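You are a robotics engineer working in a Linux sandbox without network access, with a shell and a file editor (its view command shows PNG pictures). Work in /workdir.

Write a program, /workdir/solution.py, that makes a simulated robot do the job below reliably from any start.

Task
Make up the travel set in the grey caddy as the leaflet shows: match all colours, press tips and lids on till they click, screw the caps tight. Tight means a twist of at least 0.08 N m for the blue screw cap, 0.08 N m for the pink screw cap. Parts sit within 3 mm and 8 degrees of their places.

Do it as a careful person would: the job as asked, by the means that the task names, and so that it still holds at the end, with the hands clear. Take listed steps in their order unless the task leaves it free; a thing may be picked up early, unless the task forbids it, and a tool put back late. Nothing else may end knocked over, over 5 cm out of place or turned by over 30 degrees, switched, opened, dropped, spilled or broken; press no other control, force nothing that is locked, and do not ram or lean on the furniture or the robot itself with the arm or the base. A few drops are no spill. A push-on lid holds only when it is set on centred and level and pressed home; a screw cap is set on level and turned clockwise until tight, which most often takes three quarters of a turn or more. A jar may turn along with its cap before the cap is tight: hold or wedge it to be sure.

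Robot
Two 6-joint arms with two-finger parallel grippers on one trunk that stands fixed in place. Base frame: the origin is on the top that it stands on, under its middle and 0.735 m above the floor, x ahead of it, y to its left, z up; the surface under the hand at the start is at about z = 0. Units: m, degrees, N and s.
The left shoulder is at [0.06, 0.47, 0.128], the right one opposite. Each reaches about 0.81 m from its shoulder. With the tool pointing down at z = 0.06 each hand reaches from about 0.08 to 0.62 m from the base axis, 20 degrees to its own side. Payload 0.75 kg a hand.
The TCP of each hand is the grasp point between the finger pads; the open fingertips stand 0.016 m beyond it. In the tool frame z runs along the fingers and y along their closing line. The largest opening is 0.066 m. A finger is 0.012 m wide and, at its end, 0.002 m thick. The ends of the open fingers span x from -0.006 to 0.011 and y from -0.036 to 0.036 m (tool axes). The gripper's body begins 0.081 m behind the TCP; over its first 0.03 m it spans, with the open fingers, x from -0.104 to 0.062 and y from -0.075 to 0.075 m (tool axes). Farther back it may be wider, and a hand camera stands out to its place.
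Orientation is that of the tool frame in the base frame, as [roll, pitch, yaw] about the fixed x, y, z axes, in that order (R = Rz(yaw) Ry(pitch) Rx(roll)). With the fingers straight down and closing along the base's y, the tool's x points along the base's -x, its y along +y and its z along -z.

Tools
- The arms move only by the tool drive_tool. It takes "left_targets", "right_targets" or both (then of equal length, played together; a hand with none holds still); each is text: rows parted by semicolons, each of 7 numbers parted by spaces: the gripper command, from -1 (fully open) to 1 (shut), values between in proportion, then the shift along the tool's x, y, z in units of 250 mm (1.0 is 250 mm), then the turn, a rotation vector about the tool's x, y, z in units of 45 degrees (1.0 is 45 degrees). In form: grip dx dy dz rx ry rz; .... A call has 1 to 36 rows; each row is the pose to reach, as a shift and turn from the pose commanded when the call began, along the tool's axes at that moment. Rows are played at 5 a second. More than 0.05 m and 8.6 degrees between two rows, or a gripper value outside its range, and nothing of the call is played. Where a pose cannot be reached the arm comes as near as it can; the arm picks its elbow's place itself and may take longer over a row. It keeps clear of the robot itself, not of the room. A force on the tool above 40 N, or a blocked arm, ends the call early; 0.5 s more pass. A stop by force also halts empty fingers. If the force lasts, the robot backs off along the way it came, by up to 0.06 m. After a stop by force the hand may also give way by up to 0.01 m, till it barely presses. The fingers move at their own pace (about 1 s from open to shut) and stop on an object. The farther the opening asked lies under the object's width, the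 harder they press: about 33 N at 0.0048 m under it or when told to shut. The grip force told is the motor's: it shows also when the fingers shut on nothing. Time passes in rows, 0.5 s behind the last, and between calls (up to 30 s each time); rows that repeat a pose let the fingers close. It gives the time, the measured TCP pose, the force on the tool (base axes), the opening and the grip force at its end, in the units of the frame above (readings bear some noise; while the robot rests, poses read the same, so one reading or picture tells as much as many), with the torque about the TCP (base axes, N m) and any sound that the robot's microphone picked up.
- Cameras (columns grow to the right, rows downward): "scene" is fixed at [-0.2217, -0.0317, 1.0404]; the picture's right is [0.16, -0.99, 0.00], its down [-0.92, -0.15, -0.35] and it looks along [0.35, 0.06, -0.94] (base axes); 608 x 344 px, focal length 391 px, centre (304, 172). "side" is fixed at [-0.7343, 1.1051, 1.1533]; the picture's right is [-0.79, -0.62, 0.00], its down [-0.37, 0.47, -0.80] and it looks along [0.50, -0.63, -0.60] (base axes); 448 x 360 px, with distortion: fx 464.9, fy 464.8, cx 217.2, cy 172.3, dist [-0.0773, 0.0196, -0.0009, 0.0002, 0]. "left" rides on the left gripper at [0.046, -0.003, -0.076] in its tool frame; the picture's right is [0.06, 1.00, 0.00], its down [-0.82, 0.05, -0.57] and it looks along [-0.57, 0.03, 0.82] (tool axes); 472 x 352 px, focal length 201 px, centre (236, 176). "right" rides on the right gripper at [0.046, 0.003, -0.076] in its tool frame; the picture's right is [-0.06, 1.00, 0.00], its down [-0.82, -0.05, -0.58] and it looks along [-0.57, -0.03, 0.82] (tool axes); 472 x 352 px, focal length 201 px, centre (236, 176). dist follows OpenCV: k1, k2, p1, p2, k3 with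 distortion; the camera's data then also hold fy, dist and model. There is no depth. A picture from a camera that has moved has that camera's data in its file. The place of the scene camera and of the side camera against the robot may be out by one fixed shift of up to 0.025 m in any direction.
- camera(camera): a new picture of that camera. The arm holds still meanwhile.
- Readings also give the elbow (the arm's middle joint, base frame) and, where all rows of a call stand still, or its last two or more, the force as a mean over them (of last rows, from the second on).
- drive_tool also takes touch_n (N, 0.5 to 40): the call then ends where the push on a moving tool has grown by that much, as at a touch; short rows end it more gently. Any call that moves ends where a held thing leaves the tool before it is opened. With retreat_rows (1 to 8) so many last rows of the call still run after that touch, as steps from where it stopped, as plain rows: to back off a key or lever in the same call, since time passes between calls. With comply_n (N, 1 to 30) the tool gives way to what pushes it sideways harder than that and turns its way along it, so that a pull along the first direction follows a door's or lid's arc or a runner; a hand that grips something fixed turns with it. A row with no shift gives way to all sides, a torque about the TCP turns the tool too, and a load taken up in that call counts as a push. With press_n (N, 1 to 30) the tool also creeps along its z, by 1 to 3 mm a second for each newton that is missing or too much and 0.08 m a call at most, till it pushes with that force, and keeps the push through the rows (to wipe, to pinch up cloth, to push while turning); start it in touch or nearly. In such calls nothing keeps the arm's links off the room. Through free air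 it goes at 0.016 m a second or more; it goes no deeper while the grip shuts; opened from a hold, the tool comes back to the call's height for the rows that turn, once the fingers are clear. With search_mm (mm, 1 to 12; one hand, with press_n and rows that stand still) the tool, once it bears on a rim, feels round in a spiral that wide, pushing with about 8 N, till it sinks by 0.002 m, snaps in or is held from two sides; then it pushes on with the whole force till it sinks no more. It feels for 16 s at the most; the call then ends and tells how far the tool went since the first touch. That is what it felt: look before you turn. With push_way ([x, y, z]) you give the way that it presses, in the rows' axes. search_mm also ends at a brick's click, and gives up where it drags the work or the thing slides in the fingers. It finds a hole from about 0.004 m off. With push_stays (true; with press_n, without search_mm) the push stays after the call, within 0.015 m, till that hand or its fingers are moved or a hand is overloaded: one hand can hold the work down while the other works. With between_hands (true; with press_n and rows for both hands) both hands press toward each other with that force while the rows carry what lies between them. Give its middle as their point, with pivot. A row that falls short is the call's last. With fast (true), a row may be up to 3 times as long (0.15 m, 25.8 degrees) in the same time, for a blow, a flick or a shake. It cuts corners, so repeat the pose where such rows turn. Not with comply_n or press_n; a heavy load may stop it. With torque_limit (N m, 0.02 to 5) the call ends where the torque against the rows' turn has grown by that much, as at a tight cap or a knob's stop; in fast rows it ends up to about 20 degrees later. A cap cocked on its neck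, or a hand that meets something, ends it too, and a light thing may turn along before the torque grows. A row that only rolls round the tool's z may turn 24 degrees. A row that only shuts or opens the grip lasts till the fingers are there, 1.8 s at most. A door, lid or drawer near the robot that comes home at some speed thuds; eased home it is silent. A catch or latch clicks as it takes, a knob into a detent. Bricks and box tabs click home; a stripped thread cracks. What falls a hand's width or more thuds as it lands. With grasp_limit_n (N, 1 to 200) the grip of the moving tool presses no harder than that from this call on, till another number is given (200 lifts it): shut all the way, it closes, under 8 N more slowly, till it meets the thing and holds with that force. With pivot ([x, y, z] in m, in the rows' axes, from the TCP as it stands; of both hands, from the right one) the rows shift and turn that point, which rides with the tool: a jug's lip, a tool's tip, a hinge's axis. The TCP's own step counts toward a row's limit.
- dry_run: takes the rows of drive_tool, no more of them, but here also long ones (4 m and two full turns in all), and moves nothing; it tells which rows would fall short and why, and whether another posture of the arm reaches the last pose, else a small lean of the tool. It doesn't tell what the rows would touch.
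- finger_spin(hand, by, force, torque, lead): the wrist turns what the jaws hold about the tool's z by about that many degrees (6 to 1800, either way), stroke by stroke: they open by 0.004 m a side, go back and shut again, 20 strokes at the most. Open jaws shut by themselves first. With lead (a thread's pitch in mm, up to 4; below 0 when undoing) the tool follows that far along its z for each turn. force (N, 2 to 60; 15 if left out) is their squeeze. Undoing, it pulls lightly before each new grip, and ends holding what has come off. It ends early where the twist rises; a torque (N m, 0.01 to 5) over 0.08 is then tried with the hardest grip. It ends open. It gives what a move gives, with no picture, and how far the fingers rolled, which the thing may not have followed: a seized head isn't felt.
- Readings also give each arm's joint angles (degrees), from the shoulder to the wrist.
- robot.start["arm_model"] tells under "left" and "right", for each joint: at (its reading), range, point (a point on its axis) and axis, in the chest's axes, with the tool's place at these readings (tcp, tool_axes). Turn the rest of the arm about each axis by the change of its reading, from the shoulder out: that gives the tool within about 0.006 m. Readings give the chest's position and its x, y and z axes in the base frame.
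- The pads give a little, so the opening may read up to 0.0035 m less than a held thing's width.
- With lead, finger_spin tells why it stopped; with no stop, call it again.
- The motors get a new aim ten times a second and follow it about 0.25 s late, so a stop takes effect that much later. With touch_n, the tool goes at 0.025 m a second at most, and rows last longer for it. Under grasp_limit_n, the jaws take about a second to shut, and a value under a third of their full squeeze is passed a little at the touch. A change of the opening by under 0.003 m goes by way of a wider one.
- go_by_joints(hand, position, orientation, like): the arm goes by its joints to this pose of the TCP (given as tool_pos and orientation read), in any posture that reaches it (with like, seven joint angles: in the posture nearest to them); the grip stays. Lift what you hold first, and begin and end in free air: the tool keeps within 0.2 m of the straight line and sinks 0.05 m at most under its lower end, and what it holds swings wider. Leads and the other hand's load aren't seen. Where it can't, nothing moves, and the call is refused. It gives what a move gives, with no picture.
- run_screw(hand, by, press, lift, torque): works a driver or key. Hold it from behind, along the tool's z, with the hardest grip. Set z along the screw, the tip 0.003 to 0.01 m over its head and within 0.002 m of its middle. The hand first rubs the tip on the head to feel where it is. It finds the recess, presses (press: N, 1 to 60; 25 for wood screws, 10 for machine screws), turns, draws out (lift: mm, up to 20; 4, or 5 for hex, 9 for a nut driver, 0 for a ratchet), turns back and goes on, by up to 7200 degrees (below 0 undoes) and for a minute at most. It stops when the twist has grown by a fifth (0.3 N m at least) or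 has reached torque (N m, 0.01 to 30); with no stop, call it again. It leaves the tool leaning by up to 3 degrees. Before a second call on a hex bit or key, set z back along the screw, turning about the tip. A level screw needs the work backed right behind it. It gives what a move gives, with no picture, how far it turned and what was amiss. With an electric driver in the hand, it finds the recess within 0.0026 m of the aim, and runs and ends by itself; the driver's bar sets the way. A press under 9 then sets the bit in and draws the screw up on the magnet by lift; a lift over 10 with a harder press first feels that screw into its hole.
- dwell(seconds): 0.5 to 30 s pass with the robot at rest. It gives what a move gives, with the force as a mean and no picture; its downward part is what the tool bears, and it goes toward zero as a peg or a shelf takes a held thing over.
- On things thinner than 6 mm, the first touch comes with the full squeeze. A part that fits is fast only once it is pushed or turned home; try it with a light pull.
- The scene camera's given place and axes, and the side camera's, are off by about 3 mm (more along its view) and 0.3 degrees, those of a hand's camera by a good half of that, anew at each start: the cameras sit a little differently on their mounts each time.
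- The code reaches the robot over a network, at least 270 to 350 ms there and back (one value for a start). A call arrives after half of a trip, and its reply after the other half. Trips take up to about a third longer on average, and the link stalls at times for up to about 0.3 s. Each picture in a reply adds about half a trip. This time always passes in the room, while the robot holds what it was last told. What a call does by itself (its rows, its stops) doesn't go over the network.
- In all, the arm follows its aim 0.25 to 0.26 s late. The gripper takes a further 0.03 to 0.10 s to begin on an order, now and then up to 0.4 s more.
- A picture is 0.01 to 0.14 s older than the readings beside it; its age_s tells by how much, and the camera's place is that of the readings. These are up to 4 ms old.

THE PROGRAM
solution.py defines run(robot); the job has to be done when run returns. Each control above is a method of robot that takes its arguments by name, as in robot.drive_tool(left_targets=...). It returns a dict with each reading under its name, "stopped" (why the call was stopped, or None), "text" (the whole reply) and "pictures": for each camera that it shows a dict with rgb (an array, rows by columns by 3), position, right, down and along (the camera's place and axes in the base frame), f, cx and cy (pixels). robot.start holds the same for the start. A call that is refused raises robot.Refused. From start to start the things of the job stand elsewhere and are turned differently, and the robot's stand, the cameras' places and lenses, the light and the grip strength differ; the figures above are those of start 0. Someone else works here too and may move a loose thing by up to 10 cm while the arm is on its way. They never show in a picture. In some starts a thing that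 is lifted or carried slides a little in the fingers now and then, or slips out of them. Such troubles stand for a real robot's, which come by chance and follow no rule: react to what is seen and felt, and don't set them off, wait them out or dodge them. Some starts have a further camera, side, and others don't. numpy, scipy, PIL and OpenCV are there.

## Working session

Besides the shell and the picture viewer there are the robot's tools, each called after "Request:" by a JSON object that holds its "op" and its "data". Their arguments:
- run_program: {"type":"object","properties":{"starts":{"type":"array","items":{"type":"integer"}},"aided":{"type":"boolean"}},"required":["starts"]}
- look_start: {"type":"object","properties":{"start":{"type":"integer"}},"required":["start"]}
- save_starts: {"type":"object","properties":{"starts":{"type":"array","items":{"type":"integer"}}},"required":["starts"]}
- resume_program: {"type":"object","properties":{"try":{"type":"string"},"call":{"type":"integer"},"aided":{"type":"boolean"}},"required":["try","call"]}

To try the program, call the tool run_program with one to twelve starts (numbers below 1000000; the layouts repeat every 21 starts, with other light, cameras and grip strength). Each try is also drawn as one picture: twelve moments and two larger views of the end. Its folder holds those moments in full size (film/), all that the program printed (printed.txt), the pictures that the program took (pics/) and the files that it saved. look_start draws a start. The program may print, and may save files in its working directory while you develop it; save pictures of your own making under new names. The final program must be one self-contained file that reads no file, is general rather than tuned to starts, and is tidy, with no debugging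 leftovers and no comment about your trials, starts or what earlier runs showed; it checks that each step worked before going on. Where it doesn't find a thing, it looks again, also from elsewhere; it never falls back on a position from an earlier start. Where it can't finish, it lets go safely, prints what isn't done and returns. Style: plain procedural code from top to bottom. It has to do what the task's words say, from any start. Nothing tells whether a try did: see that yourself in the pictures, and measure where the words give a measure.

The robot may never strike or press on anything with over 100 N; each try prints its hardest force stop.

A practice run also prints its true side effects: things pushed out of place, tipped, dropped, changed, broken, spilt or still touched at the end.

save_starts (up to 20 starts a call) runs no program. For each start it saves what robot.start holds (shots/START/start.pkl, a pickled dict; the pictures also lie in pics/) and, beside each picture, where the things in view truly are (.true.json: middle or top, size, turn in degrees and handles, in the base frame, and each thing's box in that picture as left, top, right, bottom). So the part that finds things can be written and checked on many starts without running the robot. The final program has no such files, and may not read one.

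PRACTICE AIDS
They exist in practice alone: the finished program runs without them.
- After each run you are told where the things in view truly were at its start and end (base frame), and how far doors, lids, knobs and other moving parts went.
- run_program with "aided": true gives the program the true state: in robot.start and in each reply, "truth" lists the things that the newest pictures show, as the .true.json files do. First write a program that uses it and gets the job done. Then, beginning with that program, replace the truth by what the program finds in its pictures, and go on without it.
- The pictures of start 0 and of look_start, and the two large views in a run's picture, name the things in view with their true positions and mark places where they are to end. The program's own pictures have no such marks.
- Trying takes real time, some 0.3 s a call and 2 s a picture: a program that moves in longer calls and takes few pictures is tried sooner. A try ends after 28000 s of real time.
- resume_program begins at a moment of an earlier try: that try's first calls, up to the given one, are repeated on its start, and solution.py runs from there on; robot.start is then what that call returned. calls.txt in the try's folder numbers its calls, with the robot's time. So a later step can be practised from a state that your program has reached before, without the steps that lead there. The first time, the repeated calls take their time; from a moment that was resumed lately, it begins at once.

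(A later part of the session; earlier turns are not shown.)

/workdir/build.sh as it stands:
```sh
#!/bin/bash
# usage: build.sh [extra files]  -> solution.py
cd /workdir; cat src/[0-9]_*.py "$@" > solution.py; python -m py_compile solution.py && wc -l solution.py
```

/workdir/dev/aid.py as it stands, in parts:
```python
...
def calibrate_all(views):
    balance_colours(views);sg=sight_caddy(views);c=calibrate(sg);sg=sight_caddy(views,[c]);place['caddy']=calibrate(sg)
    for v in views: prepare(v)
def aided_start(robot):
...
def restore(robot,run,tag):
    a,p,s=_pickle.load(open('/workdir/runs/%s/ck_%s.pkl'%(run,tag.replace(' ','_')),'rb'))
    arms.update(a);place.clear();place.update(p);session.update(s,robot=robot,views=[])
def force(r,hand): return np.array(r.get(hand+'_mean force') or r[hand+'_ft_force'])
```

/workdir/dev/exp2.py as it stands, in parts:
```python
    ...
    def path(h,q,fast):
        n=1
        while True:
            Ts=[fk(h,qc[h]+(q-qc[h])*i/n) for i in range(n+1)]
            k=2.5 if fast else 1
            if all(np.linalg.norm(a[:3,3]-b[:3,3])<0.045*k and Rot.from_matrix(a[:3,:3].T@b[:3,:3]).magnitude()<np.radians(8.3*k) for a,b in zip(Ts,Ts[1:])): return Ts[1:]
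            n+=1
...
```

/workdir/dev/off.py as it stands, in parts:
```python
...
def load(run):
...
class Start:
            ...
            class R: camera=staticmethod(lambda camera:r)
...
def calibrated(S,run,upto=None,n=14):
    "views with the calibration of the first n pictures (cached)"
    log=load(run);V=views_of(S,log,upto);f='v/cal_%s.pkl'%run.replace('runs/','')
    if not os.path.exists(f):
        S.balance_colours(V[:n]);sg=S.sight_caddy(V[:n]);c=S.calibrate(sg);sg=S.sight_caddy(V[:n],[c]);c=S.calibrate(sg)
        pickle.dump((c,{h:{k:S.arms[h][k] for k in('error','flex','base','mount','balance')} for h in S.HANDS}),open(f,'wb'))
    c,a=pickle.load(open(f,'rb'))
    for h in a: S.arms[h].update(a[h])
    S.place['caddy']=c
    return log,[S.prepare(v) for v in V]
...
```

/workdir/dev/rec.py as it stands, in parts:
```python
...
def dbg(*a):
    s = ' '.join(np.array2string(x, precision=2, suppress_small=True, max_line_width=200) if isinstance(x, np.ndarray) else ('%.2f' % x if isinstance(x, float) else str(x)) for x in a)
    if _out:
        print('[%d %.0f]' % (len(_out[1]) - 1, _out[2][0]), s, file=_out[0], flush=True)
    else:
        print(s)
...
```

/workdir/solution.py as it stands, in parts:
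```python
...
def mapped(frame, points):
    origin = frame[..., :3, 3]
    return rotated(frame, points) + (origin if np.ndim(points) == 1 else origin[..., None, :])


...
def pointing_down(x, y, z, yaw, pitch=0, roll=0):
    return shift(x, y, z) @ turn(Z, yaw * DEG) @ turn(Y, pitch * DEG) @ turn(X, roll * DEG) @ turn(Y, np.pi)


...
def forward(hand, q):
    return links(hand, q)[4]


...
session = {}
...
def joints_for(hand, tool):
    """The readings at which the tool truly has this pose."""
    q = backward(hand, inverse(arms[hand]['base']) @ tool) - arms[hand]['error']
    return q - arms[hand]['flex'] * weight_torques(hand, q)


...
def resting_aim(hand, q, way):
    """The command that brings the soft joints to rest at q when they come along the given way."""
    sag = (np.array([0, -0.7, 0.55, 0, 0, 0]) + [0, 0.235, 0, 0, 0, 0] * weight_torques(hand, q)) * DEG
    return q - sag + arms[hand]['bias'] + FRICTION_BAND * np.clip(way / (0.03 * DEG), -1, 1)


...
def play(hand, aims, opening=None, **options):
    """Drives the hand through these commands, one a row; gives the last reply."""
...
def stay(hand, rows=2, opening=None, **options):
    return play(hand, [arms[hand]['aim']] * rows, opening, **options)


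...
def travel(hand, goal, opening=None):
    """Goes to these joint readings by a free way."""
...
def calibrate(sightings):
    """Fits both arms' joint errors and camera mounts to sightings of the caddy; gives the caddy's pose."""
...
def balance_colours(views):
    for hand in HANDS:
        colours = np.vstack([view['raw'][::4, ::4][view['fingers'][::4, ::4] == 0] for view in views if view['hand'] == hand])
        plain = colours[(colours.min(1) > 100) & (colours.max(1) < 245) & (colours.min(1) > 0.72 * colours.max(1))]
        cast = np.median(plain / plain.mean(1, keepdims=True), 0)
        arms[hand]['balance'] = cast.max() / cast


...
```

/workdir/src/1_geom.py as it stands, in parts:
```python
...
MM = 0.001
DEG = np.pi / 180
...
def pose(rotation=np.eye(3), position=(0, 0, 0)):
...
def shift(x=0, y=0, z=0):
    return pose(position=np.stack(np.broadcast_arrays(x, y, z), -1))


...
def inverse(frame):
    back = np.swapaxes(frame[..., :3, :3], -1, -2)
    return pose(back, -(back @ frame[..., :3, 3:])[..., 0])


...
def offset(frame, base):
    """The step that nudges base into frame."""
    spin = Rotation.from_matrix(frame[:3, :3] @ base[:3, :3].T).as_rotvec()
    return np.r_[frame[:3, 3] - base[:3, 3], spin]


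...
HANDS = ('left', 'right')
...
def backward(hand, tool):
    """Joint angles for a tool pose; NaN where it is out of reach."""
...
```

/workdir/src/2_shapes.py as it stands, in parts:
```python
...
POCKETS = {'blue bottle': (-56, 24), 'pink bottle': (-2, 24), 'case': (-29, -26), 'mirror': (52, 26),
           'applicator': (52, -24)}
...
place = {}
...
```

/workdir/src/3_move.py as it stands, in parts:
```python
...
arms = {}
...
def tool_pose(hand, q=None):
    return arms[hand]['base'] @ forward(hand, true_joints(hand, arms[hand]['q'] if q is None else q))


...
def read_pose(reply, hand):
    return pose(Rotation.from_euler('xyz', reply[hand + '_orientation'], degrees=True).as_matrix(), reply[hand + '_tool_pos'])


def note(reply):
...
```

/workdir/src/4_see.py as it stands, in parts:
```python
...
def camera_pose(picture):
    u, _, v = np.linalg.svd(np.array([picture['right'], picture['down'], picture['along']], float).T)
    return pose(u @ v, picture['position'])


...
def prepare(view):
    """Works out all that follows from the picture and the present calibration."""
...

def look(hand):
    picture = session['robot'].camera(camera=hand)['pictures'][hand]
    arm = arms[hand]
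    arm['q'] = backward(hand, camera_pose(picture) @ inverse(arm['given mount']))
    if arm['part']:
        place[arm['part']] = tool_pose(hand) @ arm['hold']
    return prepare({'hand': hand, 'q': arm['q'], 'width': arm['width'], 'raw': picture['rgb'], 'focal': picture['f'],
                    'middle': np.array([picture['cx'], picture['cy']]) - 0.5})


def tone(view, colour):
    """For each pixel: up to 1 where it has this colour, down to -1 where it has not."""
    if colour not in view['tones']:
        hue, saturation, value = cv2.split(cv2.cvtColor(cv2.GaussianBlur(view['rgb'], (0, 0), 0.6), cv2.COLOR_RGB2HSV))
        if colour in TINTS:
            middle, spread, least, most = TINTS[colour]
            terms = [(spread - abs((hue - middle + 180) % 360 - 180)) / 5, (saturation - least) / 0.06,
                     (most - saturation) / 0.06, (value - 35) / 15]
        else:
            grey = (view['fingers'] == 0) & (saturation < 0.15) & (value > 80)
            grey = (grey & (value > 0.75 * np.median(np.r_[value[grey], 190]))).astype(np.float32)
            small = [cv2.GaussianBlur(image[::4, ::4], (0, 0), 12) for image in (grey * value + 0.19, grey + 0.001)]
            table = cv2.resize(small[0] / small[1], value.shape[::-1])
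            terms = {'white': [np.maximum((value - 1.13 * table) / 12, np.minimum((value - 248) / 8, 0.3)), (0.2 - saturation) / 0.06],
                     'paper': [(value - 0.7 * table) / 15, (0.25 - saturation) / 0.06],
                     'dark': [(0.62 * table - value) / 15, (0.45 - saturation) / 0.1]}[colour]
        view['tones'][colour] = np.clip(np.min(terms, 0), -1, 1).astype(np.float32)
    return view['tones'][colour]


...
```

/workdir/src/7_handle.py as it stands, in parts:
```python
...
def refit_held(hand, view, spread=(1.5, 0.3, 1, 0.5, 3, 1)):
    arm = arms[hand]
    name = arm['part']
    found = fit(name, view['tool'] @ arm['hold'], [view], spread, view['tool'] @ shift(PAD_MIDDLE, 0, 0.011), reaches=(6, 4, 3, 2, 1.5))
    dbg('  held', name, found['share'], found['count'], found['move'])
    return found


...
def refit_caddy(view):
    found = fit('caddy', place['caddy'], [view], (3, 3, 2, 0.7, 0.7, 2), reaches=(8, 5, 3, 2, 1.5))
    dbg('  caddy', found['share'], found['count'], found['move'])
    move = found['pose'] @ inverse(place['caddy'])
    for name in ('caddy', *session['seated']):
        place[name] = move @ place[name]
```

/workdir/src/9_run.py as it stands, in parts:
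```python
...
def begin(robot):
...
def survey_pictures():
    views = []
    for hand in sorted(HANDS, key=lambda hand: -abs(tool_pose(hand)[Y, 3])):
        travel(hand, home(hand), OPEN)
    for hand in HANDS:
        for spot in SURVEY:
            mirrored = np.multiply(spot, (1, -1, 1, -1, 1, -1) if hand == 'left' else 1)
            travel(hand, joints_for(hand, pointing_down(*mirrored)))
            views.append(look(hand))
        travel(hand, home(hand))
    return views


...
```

```bash
cd /workdir && cut -c1-150 runs/011_start1/dbg.txt | sed 's/\[ */[/g; s/  */ /g'
```

```text
[3 59] gj [0. 0. 0. 0.] q [-0.42 1. 0.17 0.02 0.28 -0.16]
[5 81] gj [0. 0. 0. 0.] q [-0.26 1.06 0.3 0.09 0.22 -0.22]
[6 82] gj [0. 0. 0. 0.1] q [-0.25 1.05 0.31 0.09 0.22 -0.2 ]
[7 83] gj [0. 0. 0. 0.2] q [-0.25 1.05 0.31 0.09 0.22 -0.2 ]
[8 84] gj [0. 0. 0. 0.3] q [-0.19 1.06 0.34 -0. 0.16 -0.13]
[9 85] gj [0. 0. 0. 0.4] q [-0.2 1.04 0.38 -0. 0.13 -0.13]
[10 86] gj [0. 0. 0. 0.5] q [-0.23 1.04 0.41 0.09 0.13 -0.18]
[11 87] gj [0. 0. 0. 0.4] q [-0.22 1.02 0.46 0.1 0.1 -0.17]
[12 88] gj [0. 0. 0. 0.3] q [-0.22 1. 0.48 0.09 0.1 -0.18]
[13 89] gj [0. 0. 0. 0.2] q [-0.21 0.97 0.51 0.1 0.09 -0.17]
[14 90] gj [0. 0. 0. 0.1] q [-0.22 0.95 0.55 0.1 0.08 -0.17]
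[15 91] gj [0. 0. 0. 0.] q [-0.2 0.95 0.55 0.1 0.08 -0.16]
[16 92] gj [0. 0. 0.1 0. ] q [-0.2 0.96 0.51 0.1 0.1 -0.16]
[17 93] gj [0. 0. 0.2 0. ] q [-0.19 0.97 0.5 0.07 0.2 -0.14]
[18 94] gj [0. 0. 0.3 0. ] q [-0.17 0.98 0.47 0.07 0.23 -0.12]
[19 95] gj [0. 0. 0.4 0. ] q [-0.14 0.99 0.49 0.25 -0.07 -0.13]
[20 96] gj [0. 0. 0.3 0. ] q [-0.14 0.99 0.49 0.25 -0.07 -0.13]
[21 97] gj [0. 0. 0.2 0. ] q [-0.18 0.98 0.5 0.34 -0.04 -0.18]
[22 98] gj [0. 0. 0.1 0. ] q [-0.18 0.96 0.53 0.34 -0.06 -0.18]
[23 99] gj [0. 0. 0. 0.] q [-0.17 0.94 0.57 0.34 -0.07 -0.17]
[24 100] gj [0. 0.3 0. 0. ] q [-0.16 0.97 0.5 0.09 0.11 -0.22]
[25 102] gj [0. 0.6 0. 0. ] q [-0.14 0.98 0.48 0.05 -0.1 -0.19]
[26 102] gj [0. 0.9 0. 0. ] q [-0.12 1.21 0.46 -0. -0.12 -0.16]
[27 104] gj [0. 1.2 0. 0. ] q [-0.14 1.45 0.44 0.07 -0.22 -0.19]
[28 105] gj [0. 0.9 0. 0. ] q [-0.13 1.45 0.52 0.04 -0.2 -0.17]
[29 106] gj [0. 0.6 0. 0. ] q [-0.11 1.43 0.54 0.06 0.11 -0.15]
[30 107] gj [0. 0.3 0. 0. ] q [-0.11 1.38 0.64 0.01 0.27 -0.15]
[31 108] gj [0. -0. 0. 0.] q [-0.11 1.47 0.43 0.06 0.19 -0.16]
[32 109] row [0. -0. 0. 1.] q [-0.12 1.41 0.57 0.03 0.61 -0.16]
[33 110] row [0. -0. 0. 2.] q [-0.12 1.37 0.56 0.07 1.7 -0.15]
[34 111] row [0. -0. 0. 3.] q [-0.09 1.36 0.53 -0.01 2.86 -0.1 ]
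[35 113] row [0. -0. 0. 2.] q [-0.1 1.4 0.49 0.02 1.94 -0.12]
[36 114] row [0. -0. 0. 1.] q [-0.08 1.33 0.61 -0.02 0.85 -0.11]
[37 115] row [0. -0. 0. 0.] q [-0.07 1.35 0.57 -0.08 -0.08 -0.09]
[38 116] row [0. -0. 1. 0.] q [-0.1 1.33 0.73 0.91 -0.38 -0.11]
[39 118] row [0. -0. 2. 0.] q [-0.12 1.38 0.7 1.95 -0.34 -0.14]
[40 119] row [0. -0. 1. 0.] q [-0.08 1.3 0.78 0.91 -0.39 -0.09]
[41 120] row [0. -0. 0. 0.] q [-0.08 1.27 0.81 0.19 -0.07 -0.05]
[41 120] real 53 cpu 0
```

```bash
cd /workdir && python - <<'E'
s=open('src/4_see.py').read()
s=s.replace("""    arm['q'] = backward(hand, camera_pose(picture) @ inverse(arm['given mount']))
    if arm['part']:
        place[arm['part']] = tool_pose(hand) @ arm['hold']
""","")
open('src/4_see.py','w').write(s)
E
cat > dev/x2.py <<'E'

def experiment(robot):
    restore(robot,'009_start1','over blue bottle');note(robot.start)
    hand='left';arm=arms[hand];name='blue bottle';seat=shift(*np.r_[POCKETS[name],28]*MM)
    def rel():
        T=inverse(place['caddy']@seat)@place[name];return offset(T,pose())/[MM,MM,MM,DEG,DEG,DEG]
    def see():
        v=look(hand);refit_caddy(v);arm['hold']=inverse(v['tool'])@refit_held(hand,v)['pose'];place[name]=v['tool']@arm['hold'];dbg('rel',rel())
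    see()
    r=note(robot.drive_tool(left_targets='1 0 0 0 0 0 0;1 0 0 0 0 0 0',press_n=8,search_mm=3));dbg('rel',rel(),force(r,hand));see()
    for k in range(2):
        r=note(robot.drive_tool(left_targets=';'.join(['1 0 0 0 0 0 0']*10),press_n=8));dbg('rel',rel(),force(r,hand));see()
E
./build.sh dev/rec.py dev/aid.py dev/x2.py
```

```text
1131 solution.py
```

Request:
{"op": "resume_program", "data": {"try": "009_start1", "call": 61, "aided": true}}

```text
start 1: the program ran to its end; ended at 118 s after 7 calls; force stops 0; side effects: ts blue is still touched; picture: runs/012_start1/film.png
truly, at the start (base frame, m): travel caddy middle [0.14, -0.04, 0.014], turned -90.0 degrees; blue dropper bottle middle [0.23, 0.122, 0.041], turned 160.0 degrees; pink dropper bottle middle [-0.036, 0.183, 0.033], turned -28.0 degrees; flat lens case middle [0.023, -0.208, 0.012], turned -138.0 degrees; pocket mirror middle [0.214, -0.271, 0.037], turned -79.0 degrees; lens applicator middle [0.205, 0.175, 0.038], turned -90.0 degrees; blue dropper tip middle [0.168, 0.222, 0.02], turned -150.0 degrees; blue screw cap middle [0.173, 0.102, 0.024], turned 53.0 degrees; pink dropper tip middle [0.05, 0.331, 0.012], turned 135.0 degrees; pink screw cap middle [0.211, 0.254, 0.024], turned -35.0 degrees; white press lid middle [-0.004, -0.35, 0.006], turned 178.0 degrees; green press lid middle [0.237, 0.002, 0.006], turned 152.0 degrees; travel set leaflet middle [0.382, -0.03, 0.133], turned -91.0 degrees; first travel set parts board middle [0.14, 0.175, 0.01], turned -90.0 degrees; second travel set parts board middle [0.149, -0.284, 0.011], turned -79.0 degrees
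truly, at the end (base frame, m): travel caddy middle [0.14, -0.04, 0.014], turned -90.0 degrees; blue dropper bottle middle [0.166, 0.005, 0.061], turned -91.0 degrees; pink dropper bottle middle [-0.036, 0.183, 0.033], turned -28.0 degrees; flat lens case middle [0.023, -0.208, 0.012], turned -138.0 degrees; pocket mirror middle [0.214, -0.271, 0.037], turned -79.0 degrees; lens applicator middle [0.205, 0.175, 0.038], turned -90.0 degrees; blue dropper tip middle [0.168, 0.222, 0.02], turned -150.0 degrees; blue screw cap middle [0.173, 0.102, 0.024], turned 53.0 degrees; pink dropper tip middle [0.05, 0.331, 0.012], turned 135.0 degrees; pink screw cap middle [0.211, 0.254, 0.024], turned -35.0 degrees; white press lid middle [-0.004, -0.35, 0.006], turned 178.0 degrees; green press lid middle [0.237, 0.002, 0.006], turned 152.0 degrees; first travel set parts board middle [0.14, 0.175, 0.01], turned -90.0 degrees; travel set leaflet middle [0.382, -0.03, 0.133], turned -91.0 degrees; second travel set parts board middle [0.149, -0.284, 0.011], turned -79.0 degrees
```

```bash
cd /workdir && cut -c1-350 runs/012_start1/dbg.txt | sed 's/\[ */[/g; s/  */ /g'
```

```text
[1 0] caddy 0.93 225.48 [1.04 1.84 0.09 0.12 -0.07 0.03]
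[1 0] held blue bottle 0.91 109.70 [0. 0.04 0.08 -0.06 0.07 -0.1 ]
[1 0] rel [-0.03 -1.88 2.01 -0.17 0.55 -0.21]
[2 111] > drive_tool the left tool went since the first touch: [0.0019, -0.003, 0.0]
[2 111] rel [8.38 0.99 -0.65 -0.08 -0.76 -1.11] [-0.15 0.25 8.76]
[3 111] caddy 0.97 237.50 [-0.05 0.02 -0.05 -0.02 0.01 0.1 ]
[3 111] held blue bottle 0.90 107.88 [0.06 -0.05 -0.27 0.07 -0.3 0.07]
[3 111] rel [8.58 1.02 -0.33 -0.14 -1.04 -1.28]
[4 114] rel [10.08 1.51 -0.23 -0.14 -1.04 -1.18] [-0.57 2.82 9.09]
[5 114] caddy 0.96 228.05 [0.04 0.02 0.09 -0.07 0.11 -0.06]
[5 114] held blue bottle 0.90 107.88 [0.03 0.05 -0.05 -0.03 -0. -0.33]
[5 114] rel [10.08 1.4 -0.17 -0. -0.98 -0.8 ]
[6 118] rel [10.67 1.5 -0.17 -0.01 -1.08 -0.8 ] [-0.26 1.76 8.94]
[7 118] caddy 0.96 227.08 [-0.08 0.09 0.06 0.07 0.05 -0.02]
[7 118] held blue bottle 0.91 109.40 [-0.01 0.02 0.04 -0.01 0.03 -0.07]
[7 118] rel [10.72 1.56 -0.3 0.06 -1.13 -0.72]
[7 118] real 38 cpu 0
```

```bash
cd /workdir && cat > t33.py <<'E'
import sys,re;sys.path.insert(0,'dev')
from t27 import *
np.set_printoptions(precision=3)
for run in('009_start1','009_start2','007_start10','007_start5'):
  log,ref=pickle.load(open('runs/'+run+'/log.pkl','rb'));S.begin(Start(log))
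  for h in HANDS:
    P=[(read_pose(log[i-1][2],h),camera_pose(r['pictures'][h])) for i,(n,k,r) in enumerate(log) if n=='camera' and k['camera']==h]
    T,C=(np.array(a) for a in zip(*P));n=len(T)
    for sel in(slice(0,7),slice(7,None)):
        if len(T[sel])<7:continue
        A=np.concatenate([T[sel,:3,:3],np.broadcast_to(np.eye(3),T[sel,:3,:3].shape)],2).reshape(-1,6);b=(C[sel,:3,3]-T[sel,:3,3]).ravel()
        x=np.linalg.lstsq(A,b,rcond=None)[0];rot=R.from_matrix((inverse(T)@C)[sel,:3,:3]);m=rot.mean()
        print(run,h,len(T[sel]),x*1000,'res',np.std(b-A@x).round(5)*1000,m.as_rotvec(degrees=True),(rot*m.inv()).as_rotvec(degrees=True).std(0))
print(log[3][2].get('pictures') or log[6][2]['pictures'])
E
python t33.py | cut -c1-420
```

```text
009_start1 left 7 [ 46.461  -2.833 -75.865  -1.182  -0.148  -0.775] res 0.22 [-28.094 -26.483  83.679] [0.049 0.061 0.041]
009_start1 left 8 [ 46.482  -2.868 -67.306  -1.223  -0.484   7.643] res 0.08 [-28.068 -26.473  83.732] [0.023 0.038 0.016]
009_start1 right 7 [ 46.442   2.861 -76.158  -0.239   0.462   0.17 ] res 0.1 [-26.829 -28.557  90.293] [0.051 0.029 0.041]
009_start2 left 7 [ 46.426  -2.782 -75.892   0.1    -1.325  -1.073] res 0.06999999999999999 [-28.076 -26.453  83.604] [0.048 0.044 0.053]
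009_start2 left 8 [ 46.513  -2.595 -67.154  -0.135  -1.586   7.672] res 0.25999999999999995 [-28.044 -26.394  83.596] [0.073 0.052 0.068]
009_start2 right 7 [ 46.422   2.905 -76.059  -0.452  -0.272   0.229] res 0.18000000000000002 [-26.895 -28.526  90.208] [0.058 0.066 0.104]
007_start10 left 7 [ 46.555  -3.034 -75.933  -0.997  -0.528  -0.695] res 0.25999999999999995 [-28.058 -26.433  83.635] [0.124 0.108 0.058]
007_start10 left 21 [ 46.414  -2.738 -76.141  -0.919  -0.482  -1.065] res 0.15 [-28.069 -26.444  83.633] [0.037 0.05  0.034]
007_start10 right 7 [ 46.492   2.947 -76.163  -0.344   0.306   0.268] res 0.23 [-26.854 -28.517  90.215] [0.127 0.064 0.074]
007_start10 right 12 [ 46.363   2.767 -76.097  -0.318   0.356   0.218] res 0.13999999999999999 [-26.857 -28.534  90.231] [0.045 0.047 0.025]
007_start5 left 7 [ 46.581  -2.978 -75.999   0.505  -1.447  -0.961] res 0.39 [-28.066 -26.495  83.626] [0.128 0.138 0.121]
007_start5 left 20 [ 46.441  -2.806 -76.056   0.501  -1.185  -1.12 ] res 0.16 [-28.079 -26.455  83.667] [0.08  0.09  0.037]
007_start5 right 7 [ 46.51    2.897 -76.2    -0.421  -0.317   0.31 ] res 0.25999999999999995 [-26.849 -28.52   90.278] [0.07  0.157 0.102]
007_start5 right 12 [ 46.448   2.808 -76.191  -0.513  -0.412   0.178] res 0.17 [-26.84  -28.548  90.257] [0.083 0.099 0.039]
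{'left': {'position': array([0.096, 0.126, 0.253]), 'right': array([-0.465,  0.813,  0.351]), 'down': array([0.856, 0.312, 0.412]), 'along': array([ 0.225,  0.492, -0.841]), 'f': 201.3, 'cx': 236.0, 'cy': 176.0, 'age_s': 0.023}}
```

```bash
cd /workdir && python - <<'E'
s=open('src/4_see.py').read()
a=s.index('def look(hand):');b=s.index('def tone(')
s=s[:a]+'''def joints_in_picture(view):
    """The joint readings at the moment of the picture; the arm may have crept since its last reply."""
    arm = arms[view['hand']]
    if 'camera shift' not in arm:
        return view['q']
    return backward(view['hand'], inverse(arm['camera shift']) @ view['given'] @ inverse(arm['given mount']))


def look(hand):
    picture = session['robot'].camera(camera=hand)['pictures'][hand]
    arm = arms[hand]
    view = {'hand': hand, 'q': arm['q'], 'given': camera_pose(picture), 'width': arm['width'], 'raw': picture['rgb'],
            'focal': picture['f'], 'middle': np.array([picture['cx'], picture['cy']]) - 0.5}
    view['q'] = arm['q'] = joints_in_picture(view)
    if arm['part']:
        place[arm['part']] = tool_pose(hand) @ arm['hold']
    return prepare(view)


def learn_mount(hand, views):
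    """A picture gives its camera's place as tool pose, mount and one fixed shift; this finds the last two."""
    views = [view for view in views if view['hand'] == hand]
    tools, cameras = forward(hand, np.array([view['q'] for view in views])), np.array([view['given'] for view in views])
    matrix = np.vstack([np.c_[tool[:3, :3], np.eye(3)] for tool in tools] + [np.c_[np.zeros((3, 3)), 0.1 * np.eye(3)]])
    values = np.linalg.lstsq(matrix, np.r_[(cameras - tools)[:, :3, 3].ravel(), 0, 0, 0], rcond=None)[0]
    mount = pose(Rotation.from_matrix((inverse(tools) @ cameras)[:, :3, :3]).mean().as_matrix(), values[:3])
    arms[hand].update({'mount': mount, 'given mount': mount, 'camera shift': shift(*values[3:])})
    for view in views:
        view['q'] = joints_in_picture(view)


'''+s[b:]
open('src/4_see.py','w').write(s)
s=open('dev/aid.py').read()
s=s.replace("    balance_colours(views);sg","    for h in HANDS: learn_mount(h,views)\n    balance_colours(views);sg")
s=s.replace("    for v in views: prepare(v)","    dbg('misses',np.array([x['miss'] for x in sg]))\n    for v in views: prepare(v)")
open('dev/aid.py','w').write(s)
s=open('dev/off.py').read()
s=s.replace("""    if not os.path.exists(f):
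""","""    for h in S.HANDS: S.learn_mount(h,V[:n])
    for v in V[n:]: v['q']=S.joints_in_picture(v)
    if not os.path.exists(f):
""").replace("c=S.calibrate(sg)\n        pickle","c=S.calibrate(sg);print(run,'miss',np.array([x['miss'] for x in sg]))\n        pickle")
open('dev/off.py','w').write(s)
s=open('src/9_run.py').read()
s=s.replace("            views.append(look(hand))","            stay(hand, 1)\n            views.append(look(hand))")
open('src/9_run.py','w').write(s)
E
rm v/cal_*.pkl
cat > dev/x2.py <<'E'

def experiment(robot):
    restore(robot,'009_start1','survey');note(robot.start)
    hand='left';arm=arms[hand];rng=np.random.default_rng(0)
    G=pointing_down(0.165,0.013,0.12,-90);pt=np.array([0,0,0.05])
    travel(hand,joints_for(hand,G));stay(hand,5)
    A=forward(hand,resting_aim(hand,joints_for(hand,G),np.array([0,1,1,0,-1,0.])))
    for lateral,stepd,n in((0,2,4),(8,2,4),(8,4,2),(0,4,2)):
        D=[]
        for k in range(12):
            d=rng.uniform(-1,1,3)*[1,1,0.5]*MM;T=shift(*d)@A
            rows=[shift(lateral*MM,0,0.016)@T]*2+[shift(0,0,0.016)@T,shift(0,0,0.012)@T]+[shift(0,0,stepd*MM*i)@T for i in range(n,-1,-1)]+[T]
            play(hand,backward(hand,np.array(rows)))
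            D.append(np.r_[d/MM,(mapped(tool_pose(hand),pt)-mapped(G,pt)-d)/MM,(arm['q']-arm['aim'])/DEG])
        D=np.array(D);dbg(lateral,stepd,'mean',D[2:,3:].mean(0),'std',D[2:,3:].std(0));dbg(D[:,3:6].T)
E
./build.sh dev/rec.py dev/aid.py dev/x2.py; python - <<'E'
import sys;sys.path.insert(0,'dev')
from off import *
import solution as S
for r in('009_start1','009_start2','007_start5'):calibrated(S,r)
E
```

```text
1161 solution.py
009_start1 miss [1.72 0.59 0.95 2.65 0.88 0.93 1.96 0.75 1.03 2.12 1.46 1.75]
009_start2 miss [0.67 2.62 2.79 2.14 1.76 2.8  1.94 1.93 2.   1.33 1.25]
007_start5 miss [1.49 1.16 1.25 1.32 0.99 1.14 1.18 2.49 1.01 0.47]
```

Request:
{"op": "resume_program", "data": {"try": "009_start1", "call": 34, "aided": true}}

```text
start 1: the program ran to its end; ended at 184 s after 50 calls; force stops 0; side effects: none; picture: runs/013_start1/film.png
truly, at the start (base frame, m): travel caddy middle [0.14, -0.04, 0.014], turned -90.0 degrees; blue dropper bottle middle [0.23, 0.122, 0.041], turned 160.0 degrees; pink dropper bottle middle [-0.036, 0.183, 0.033], turned -28.0 degrees; flat lens case middle [0.023, -0.208, 0.012], turned -138.0 degrees; pocket mirror middle [0.214, -0.271, 0.037], turned -79.0 degrees; lens applicator middle [0.205, 0.175, 0.038], turned -90.0 degrees; blue dropper tip middle [0.168, 0.222, 0.02], turned -150.0 degrees; blue screw cap middle [0.173, 0.102, 0.024], turned 53.0 degrees; pink dropper tip middle [0.05, 0.331, 0.012], turned 135.0 degrees; pink screw cap middle [0.211, 0.254, 0.024], turned -35.0 degrees; white press lid middle [-0.004, -0.35, 0.006], turned 178.0 degrees; green press lid middle [0.237, 0.002, 0.006], turned 152.0 degrees; travel set leaflet middle [0.382, -0.03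, 0.133], turned -91.0 degrees; first travel set parts board middle [0.14, 0.175, 0.01], turned -90.0 degrees; second travel set parts board middle [0.149, -0.284, 0.011], turned -79.0 degrees
truly, at the end (base frame, m): travel caddy middle [0.14, -0.04, 0.014], turned -90.0 degrees; blue dropper bottle middle [0.23, 0.122, 0.041], turned 160.0 degrees; pink dropper bottle middle [-0.036, 0.183, 0.033], turned -28.0 degrees; flat lens case middle [0.023, -0.208, 0.012], turned -138.0 degrees; pocket mirror middle [0.214, -0.271, 0.037], turned -79.0 degrees; lens applicator middle [0.205, 0.175, 0.038], turned -90.0 degrees; blue dropper tip middle [0.168, 0.222, 0.02], turned -150.0 degrees; blue screw cap middle [0.173, 0.102, 0.024], turned 53.0 degrees; pink dropper tip middle [0.05, 0.331, 0.012], turned 135.0 degrees; pink screw cap middle [0.211, 0.254, 0.024], turned -35.0 degrees; white press lid middle [-0.004, -0.35, 0.006], turned 178.0 degrees; green press lid middle [0.237, 0.002, 0.006], turned 152.0 degrees; first travel set parts board middle [0.14, 0.175, 0.01], turned -90.0 degrees; travel set leaflet middle [0.382, -0.03, 0.133], turned -91.0 degrees; second travel set parts board middle [0.149, -0.284, 0.011], turned -79.0 degrees
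```

```bash
cd /workdir && cut -c1-250 runs/013_start1/dbg.txt | sed 's/\[ */[/g; s/  */ /g'
```

```text
[14 92] 0 2 mean [1.43 0.21 -3.04 -0.14 0.91 -0.03 -0.06 0.22 -0.26] std [0.67 0.54 1.32 0.09 0.12 0.16 0.02 0.12 0.08]
[14 92] [[2.26 2.93 1.64 0.98 1.41 2.4 2.43 2.08 1.19 0.26 1.04 0.88]
 [0.35 1.43 1.31 0.56 0.73 0.26 -0.33 0.45 -0.17 0.12 -0.47 -0.35]
 [-2.73 -6.22 -5.85 -4.09 -2.51 -3.23 -2.6 -3.93 -1.88 -3.53 -1.11 -1.69]]
[26 126] 8 2 mean [3.14 0.65 -2.71 -0.36 0.81 0.05 -0.05 0.15 -0.31] std [0.5 0.6 0.85 0.06 0.14 0.21 0.02 0.12 0.06]
[26 126] [[2.49 1.53 3.15 2.66 2.79 2.85 3.16 2.85 3.63 2.88 2.96 4.43]
 [1.99 1.15 1.13 0.75 0.92 -0.94 0.51 0.85 0.92 1.29 0.8 0.24]
 [-6.13 -4.11 -3.17 -1.9 -4.08 -1.73 -1.62 -2.53 -2.77 -3.16 -4.06 -2.11]]
[38 155] 8 4 mean [3.34 0.62 -2.82 -0.38 0.82 0.08 -0.06 0.1 -0.33] std [0.63 0.54 1.3 0.08 0.13 0.17 0.03 0.12 0.08]
[38 155] [[3.97 2.89 3.35 4.25 4.02 3.48 3.1 2.11 2.66 2.9 3.85 3.66]
 [-0.41 0.26 0.1 0.25 1.32 0.69 0.25 0.24 1.33 1.34 0.85 -0.17]
 [-1.58 -2.67 -1.53 -1.56 -5. -1.5 -3.1 -3.33 -4.88 -2.31 -3.54 -1.5 ]]
[50 184] 0 4 mean [1.31 0.41 -2.05 -0.14 0.75 0.03 -0.05 0.24 -0.09] std [0.82 0.63 1.13 0.09 0.1 0.2 0.02 0.13 0.09]
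[50 184] [[3.45 3.18 1.34 3. 2.34 1.5 0.55 1.64 0.7 1.3 0.5 0.25]
 [0.14 0.55 1.56 -0.08 0.54 0.59 0.85 0.04 -0.61 0.46 -0.32 1.09]
 [-2.39 -2.2 -2.92 -1.74 -1.84 -1.61 -1.9 -2.73 -0.46 -2.81 -0.22 -4.24]]
[50 184] real 110 cpu 0
```

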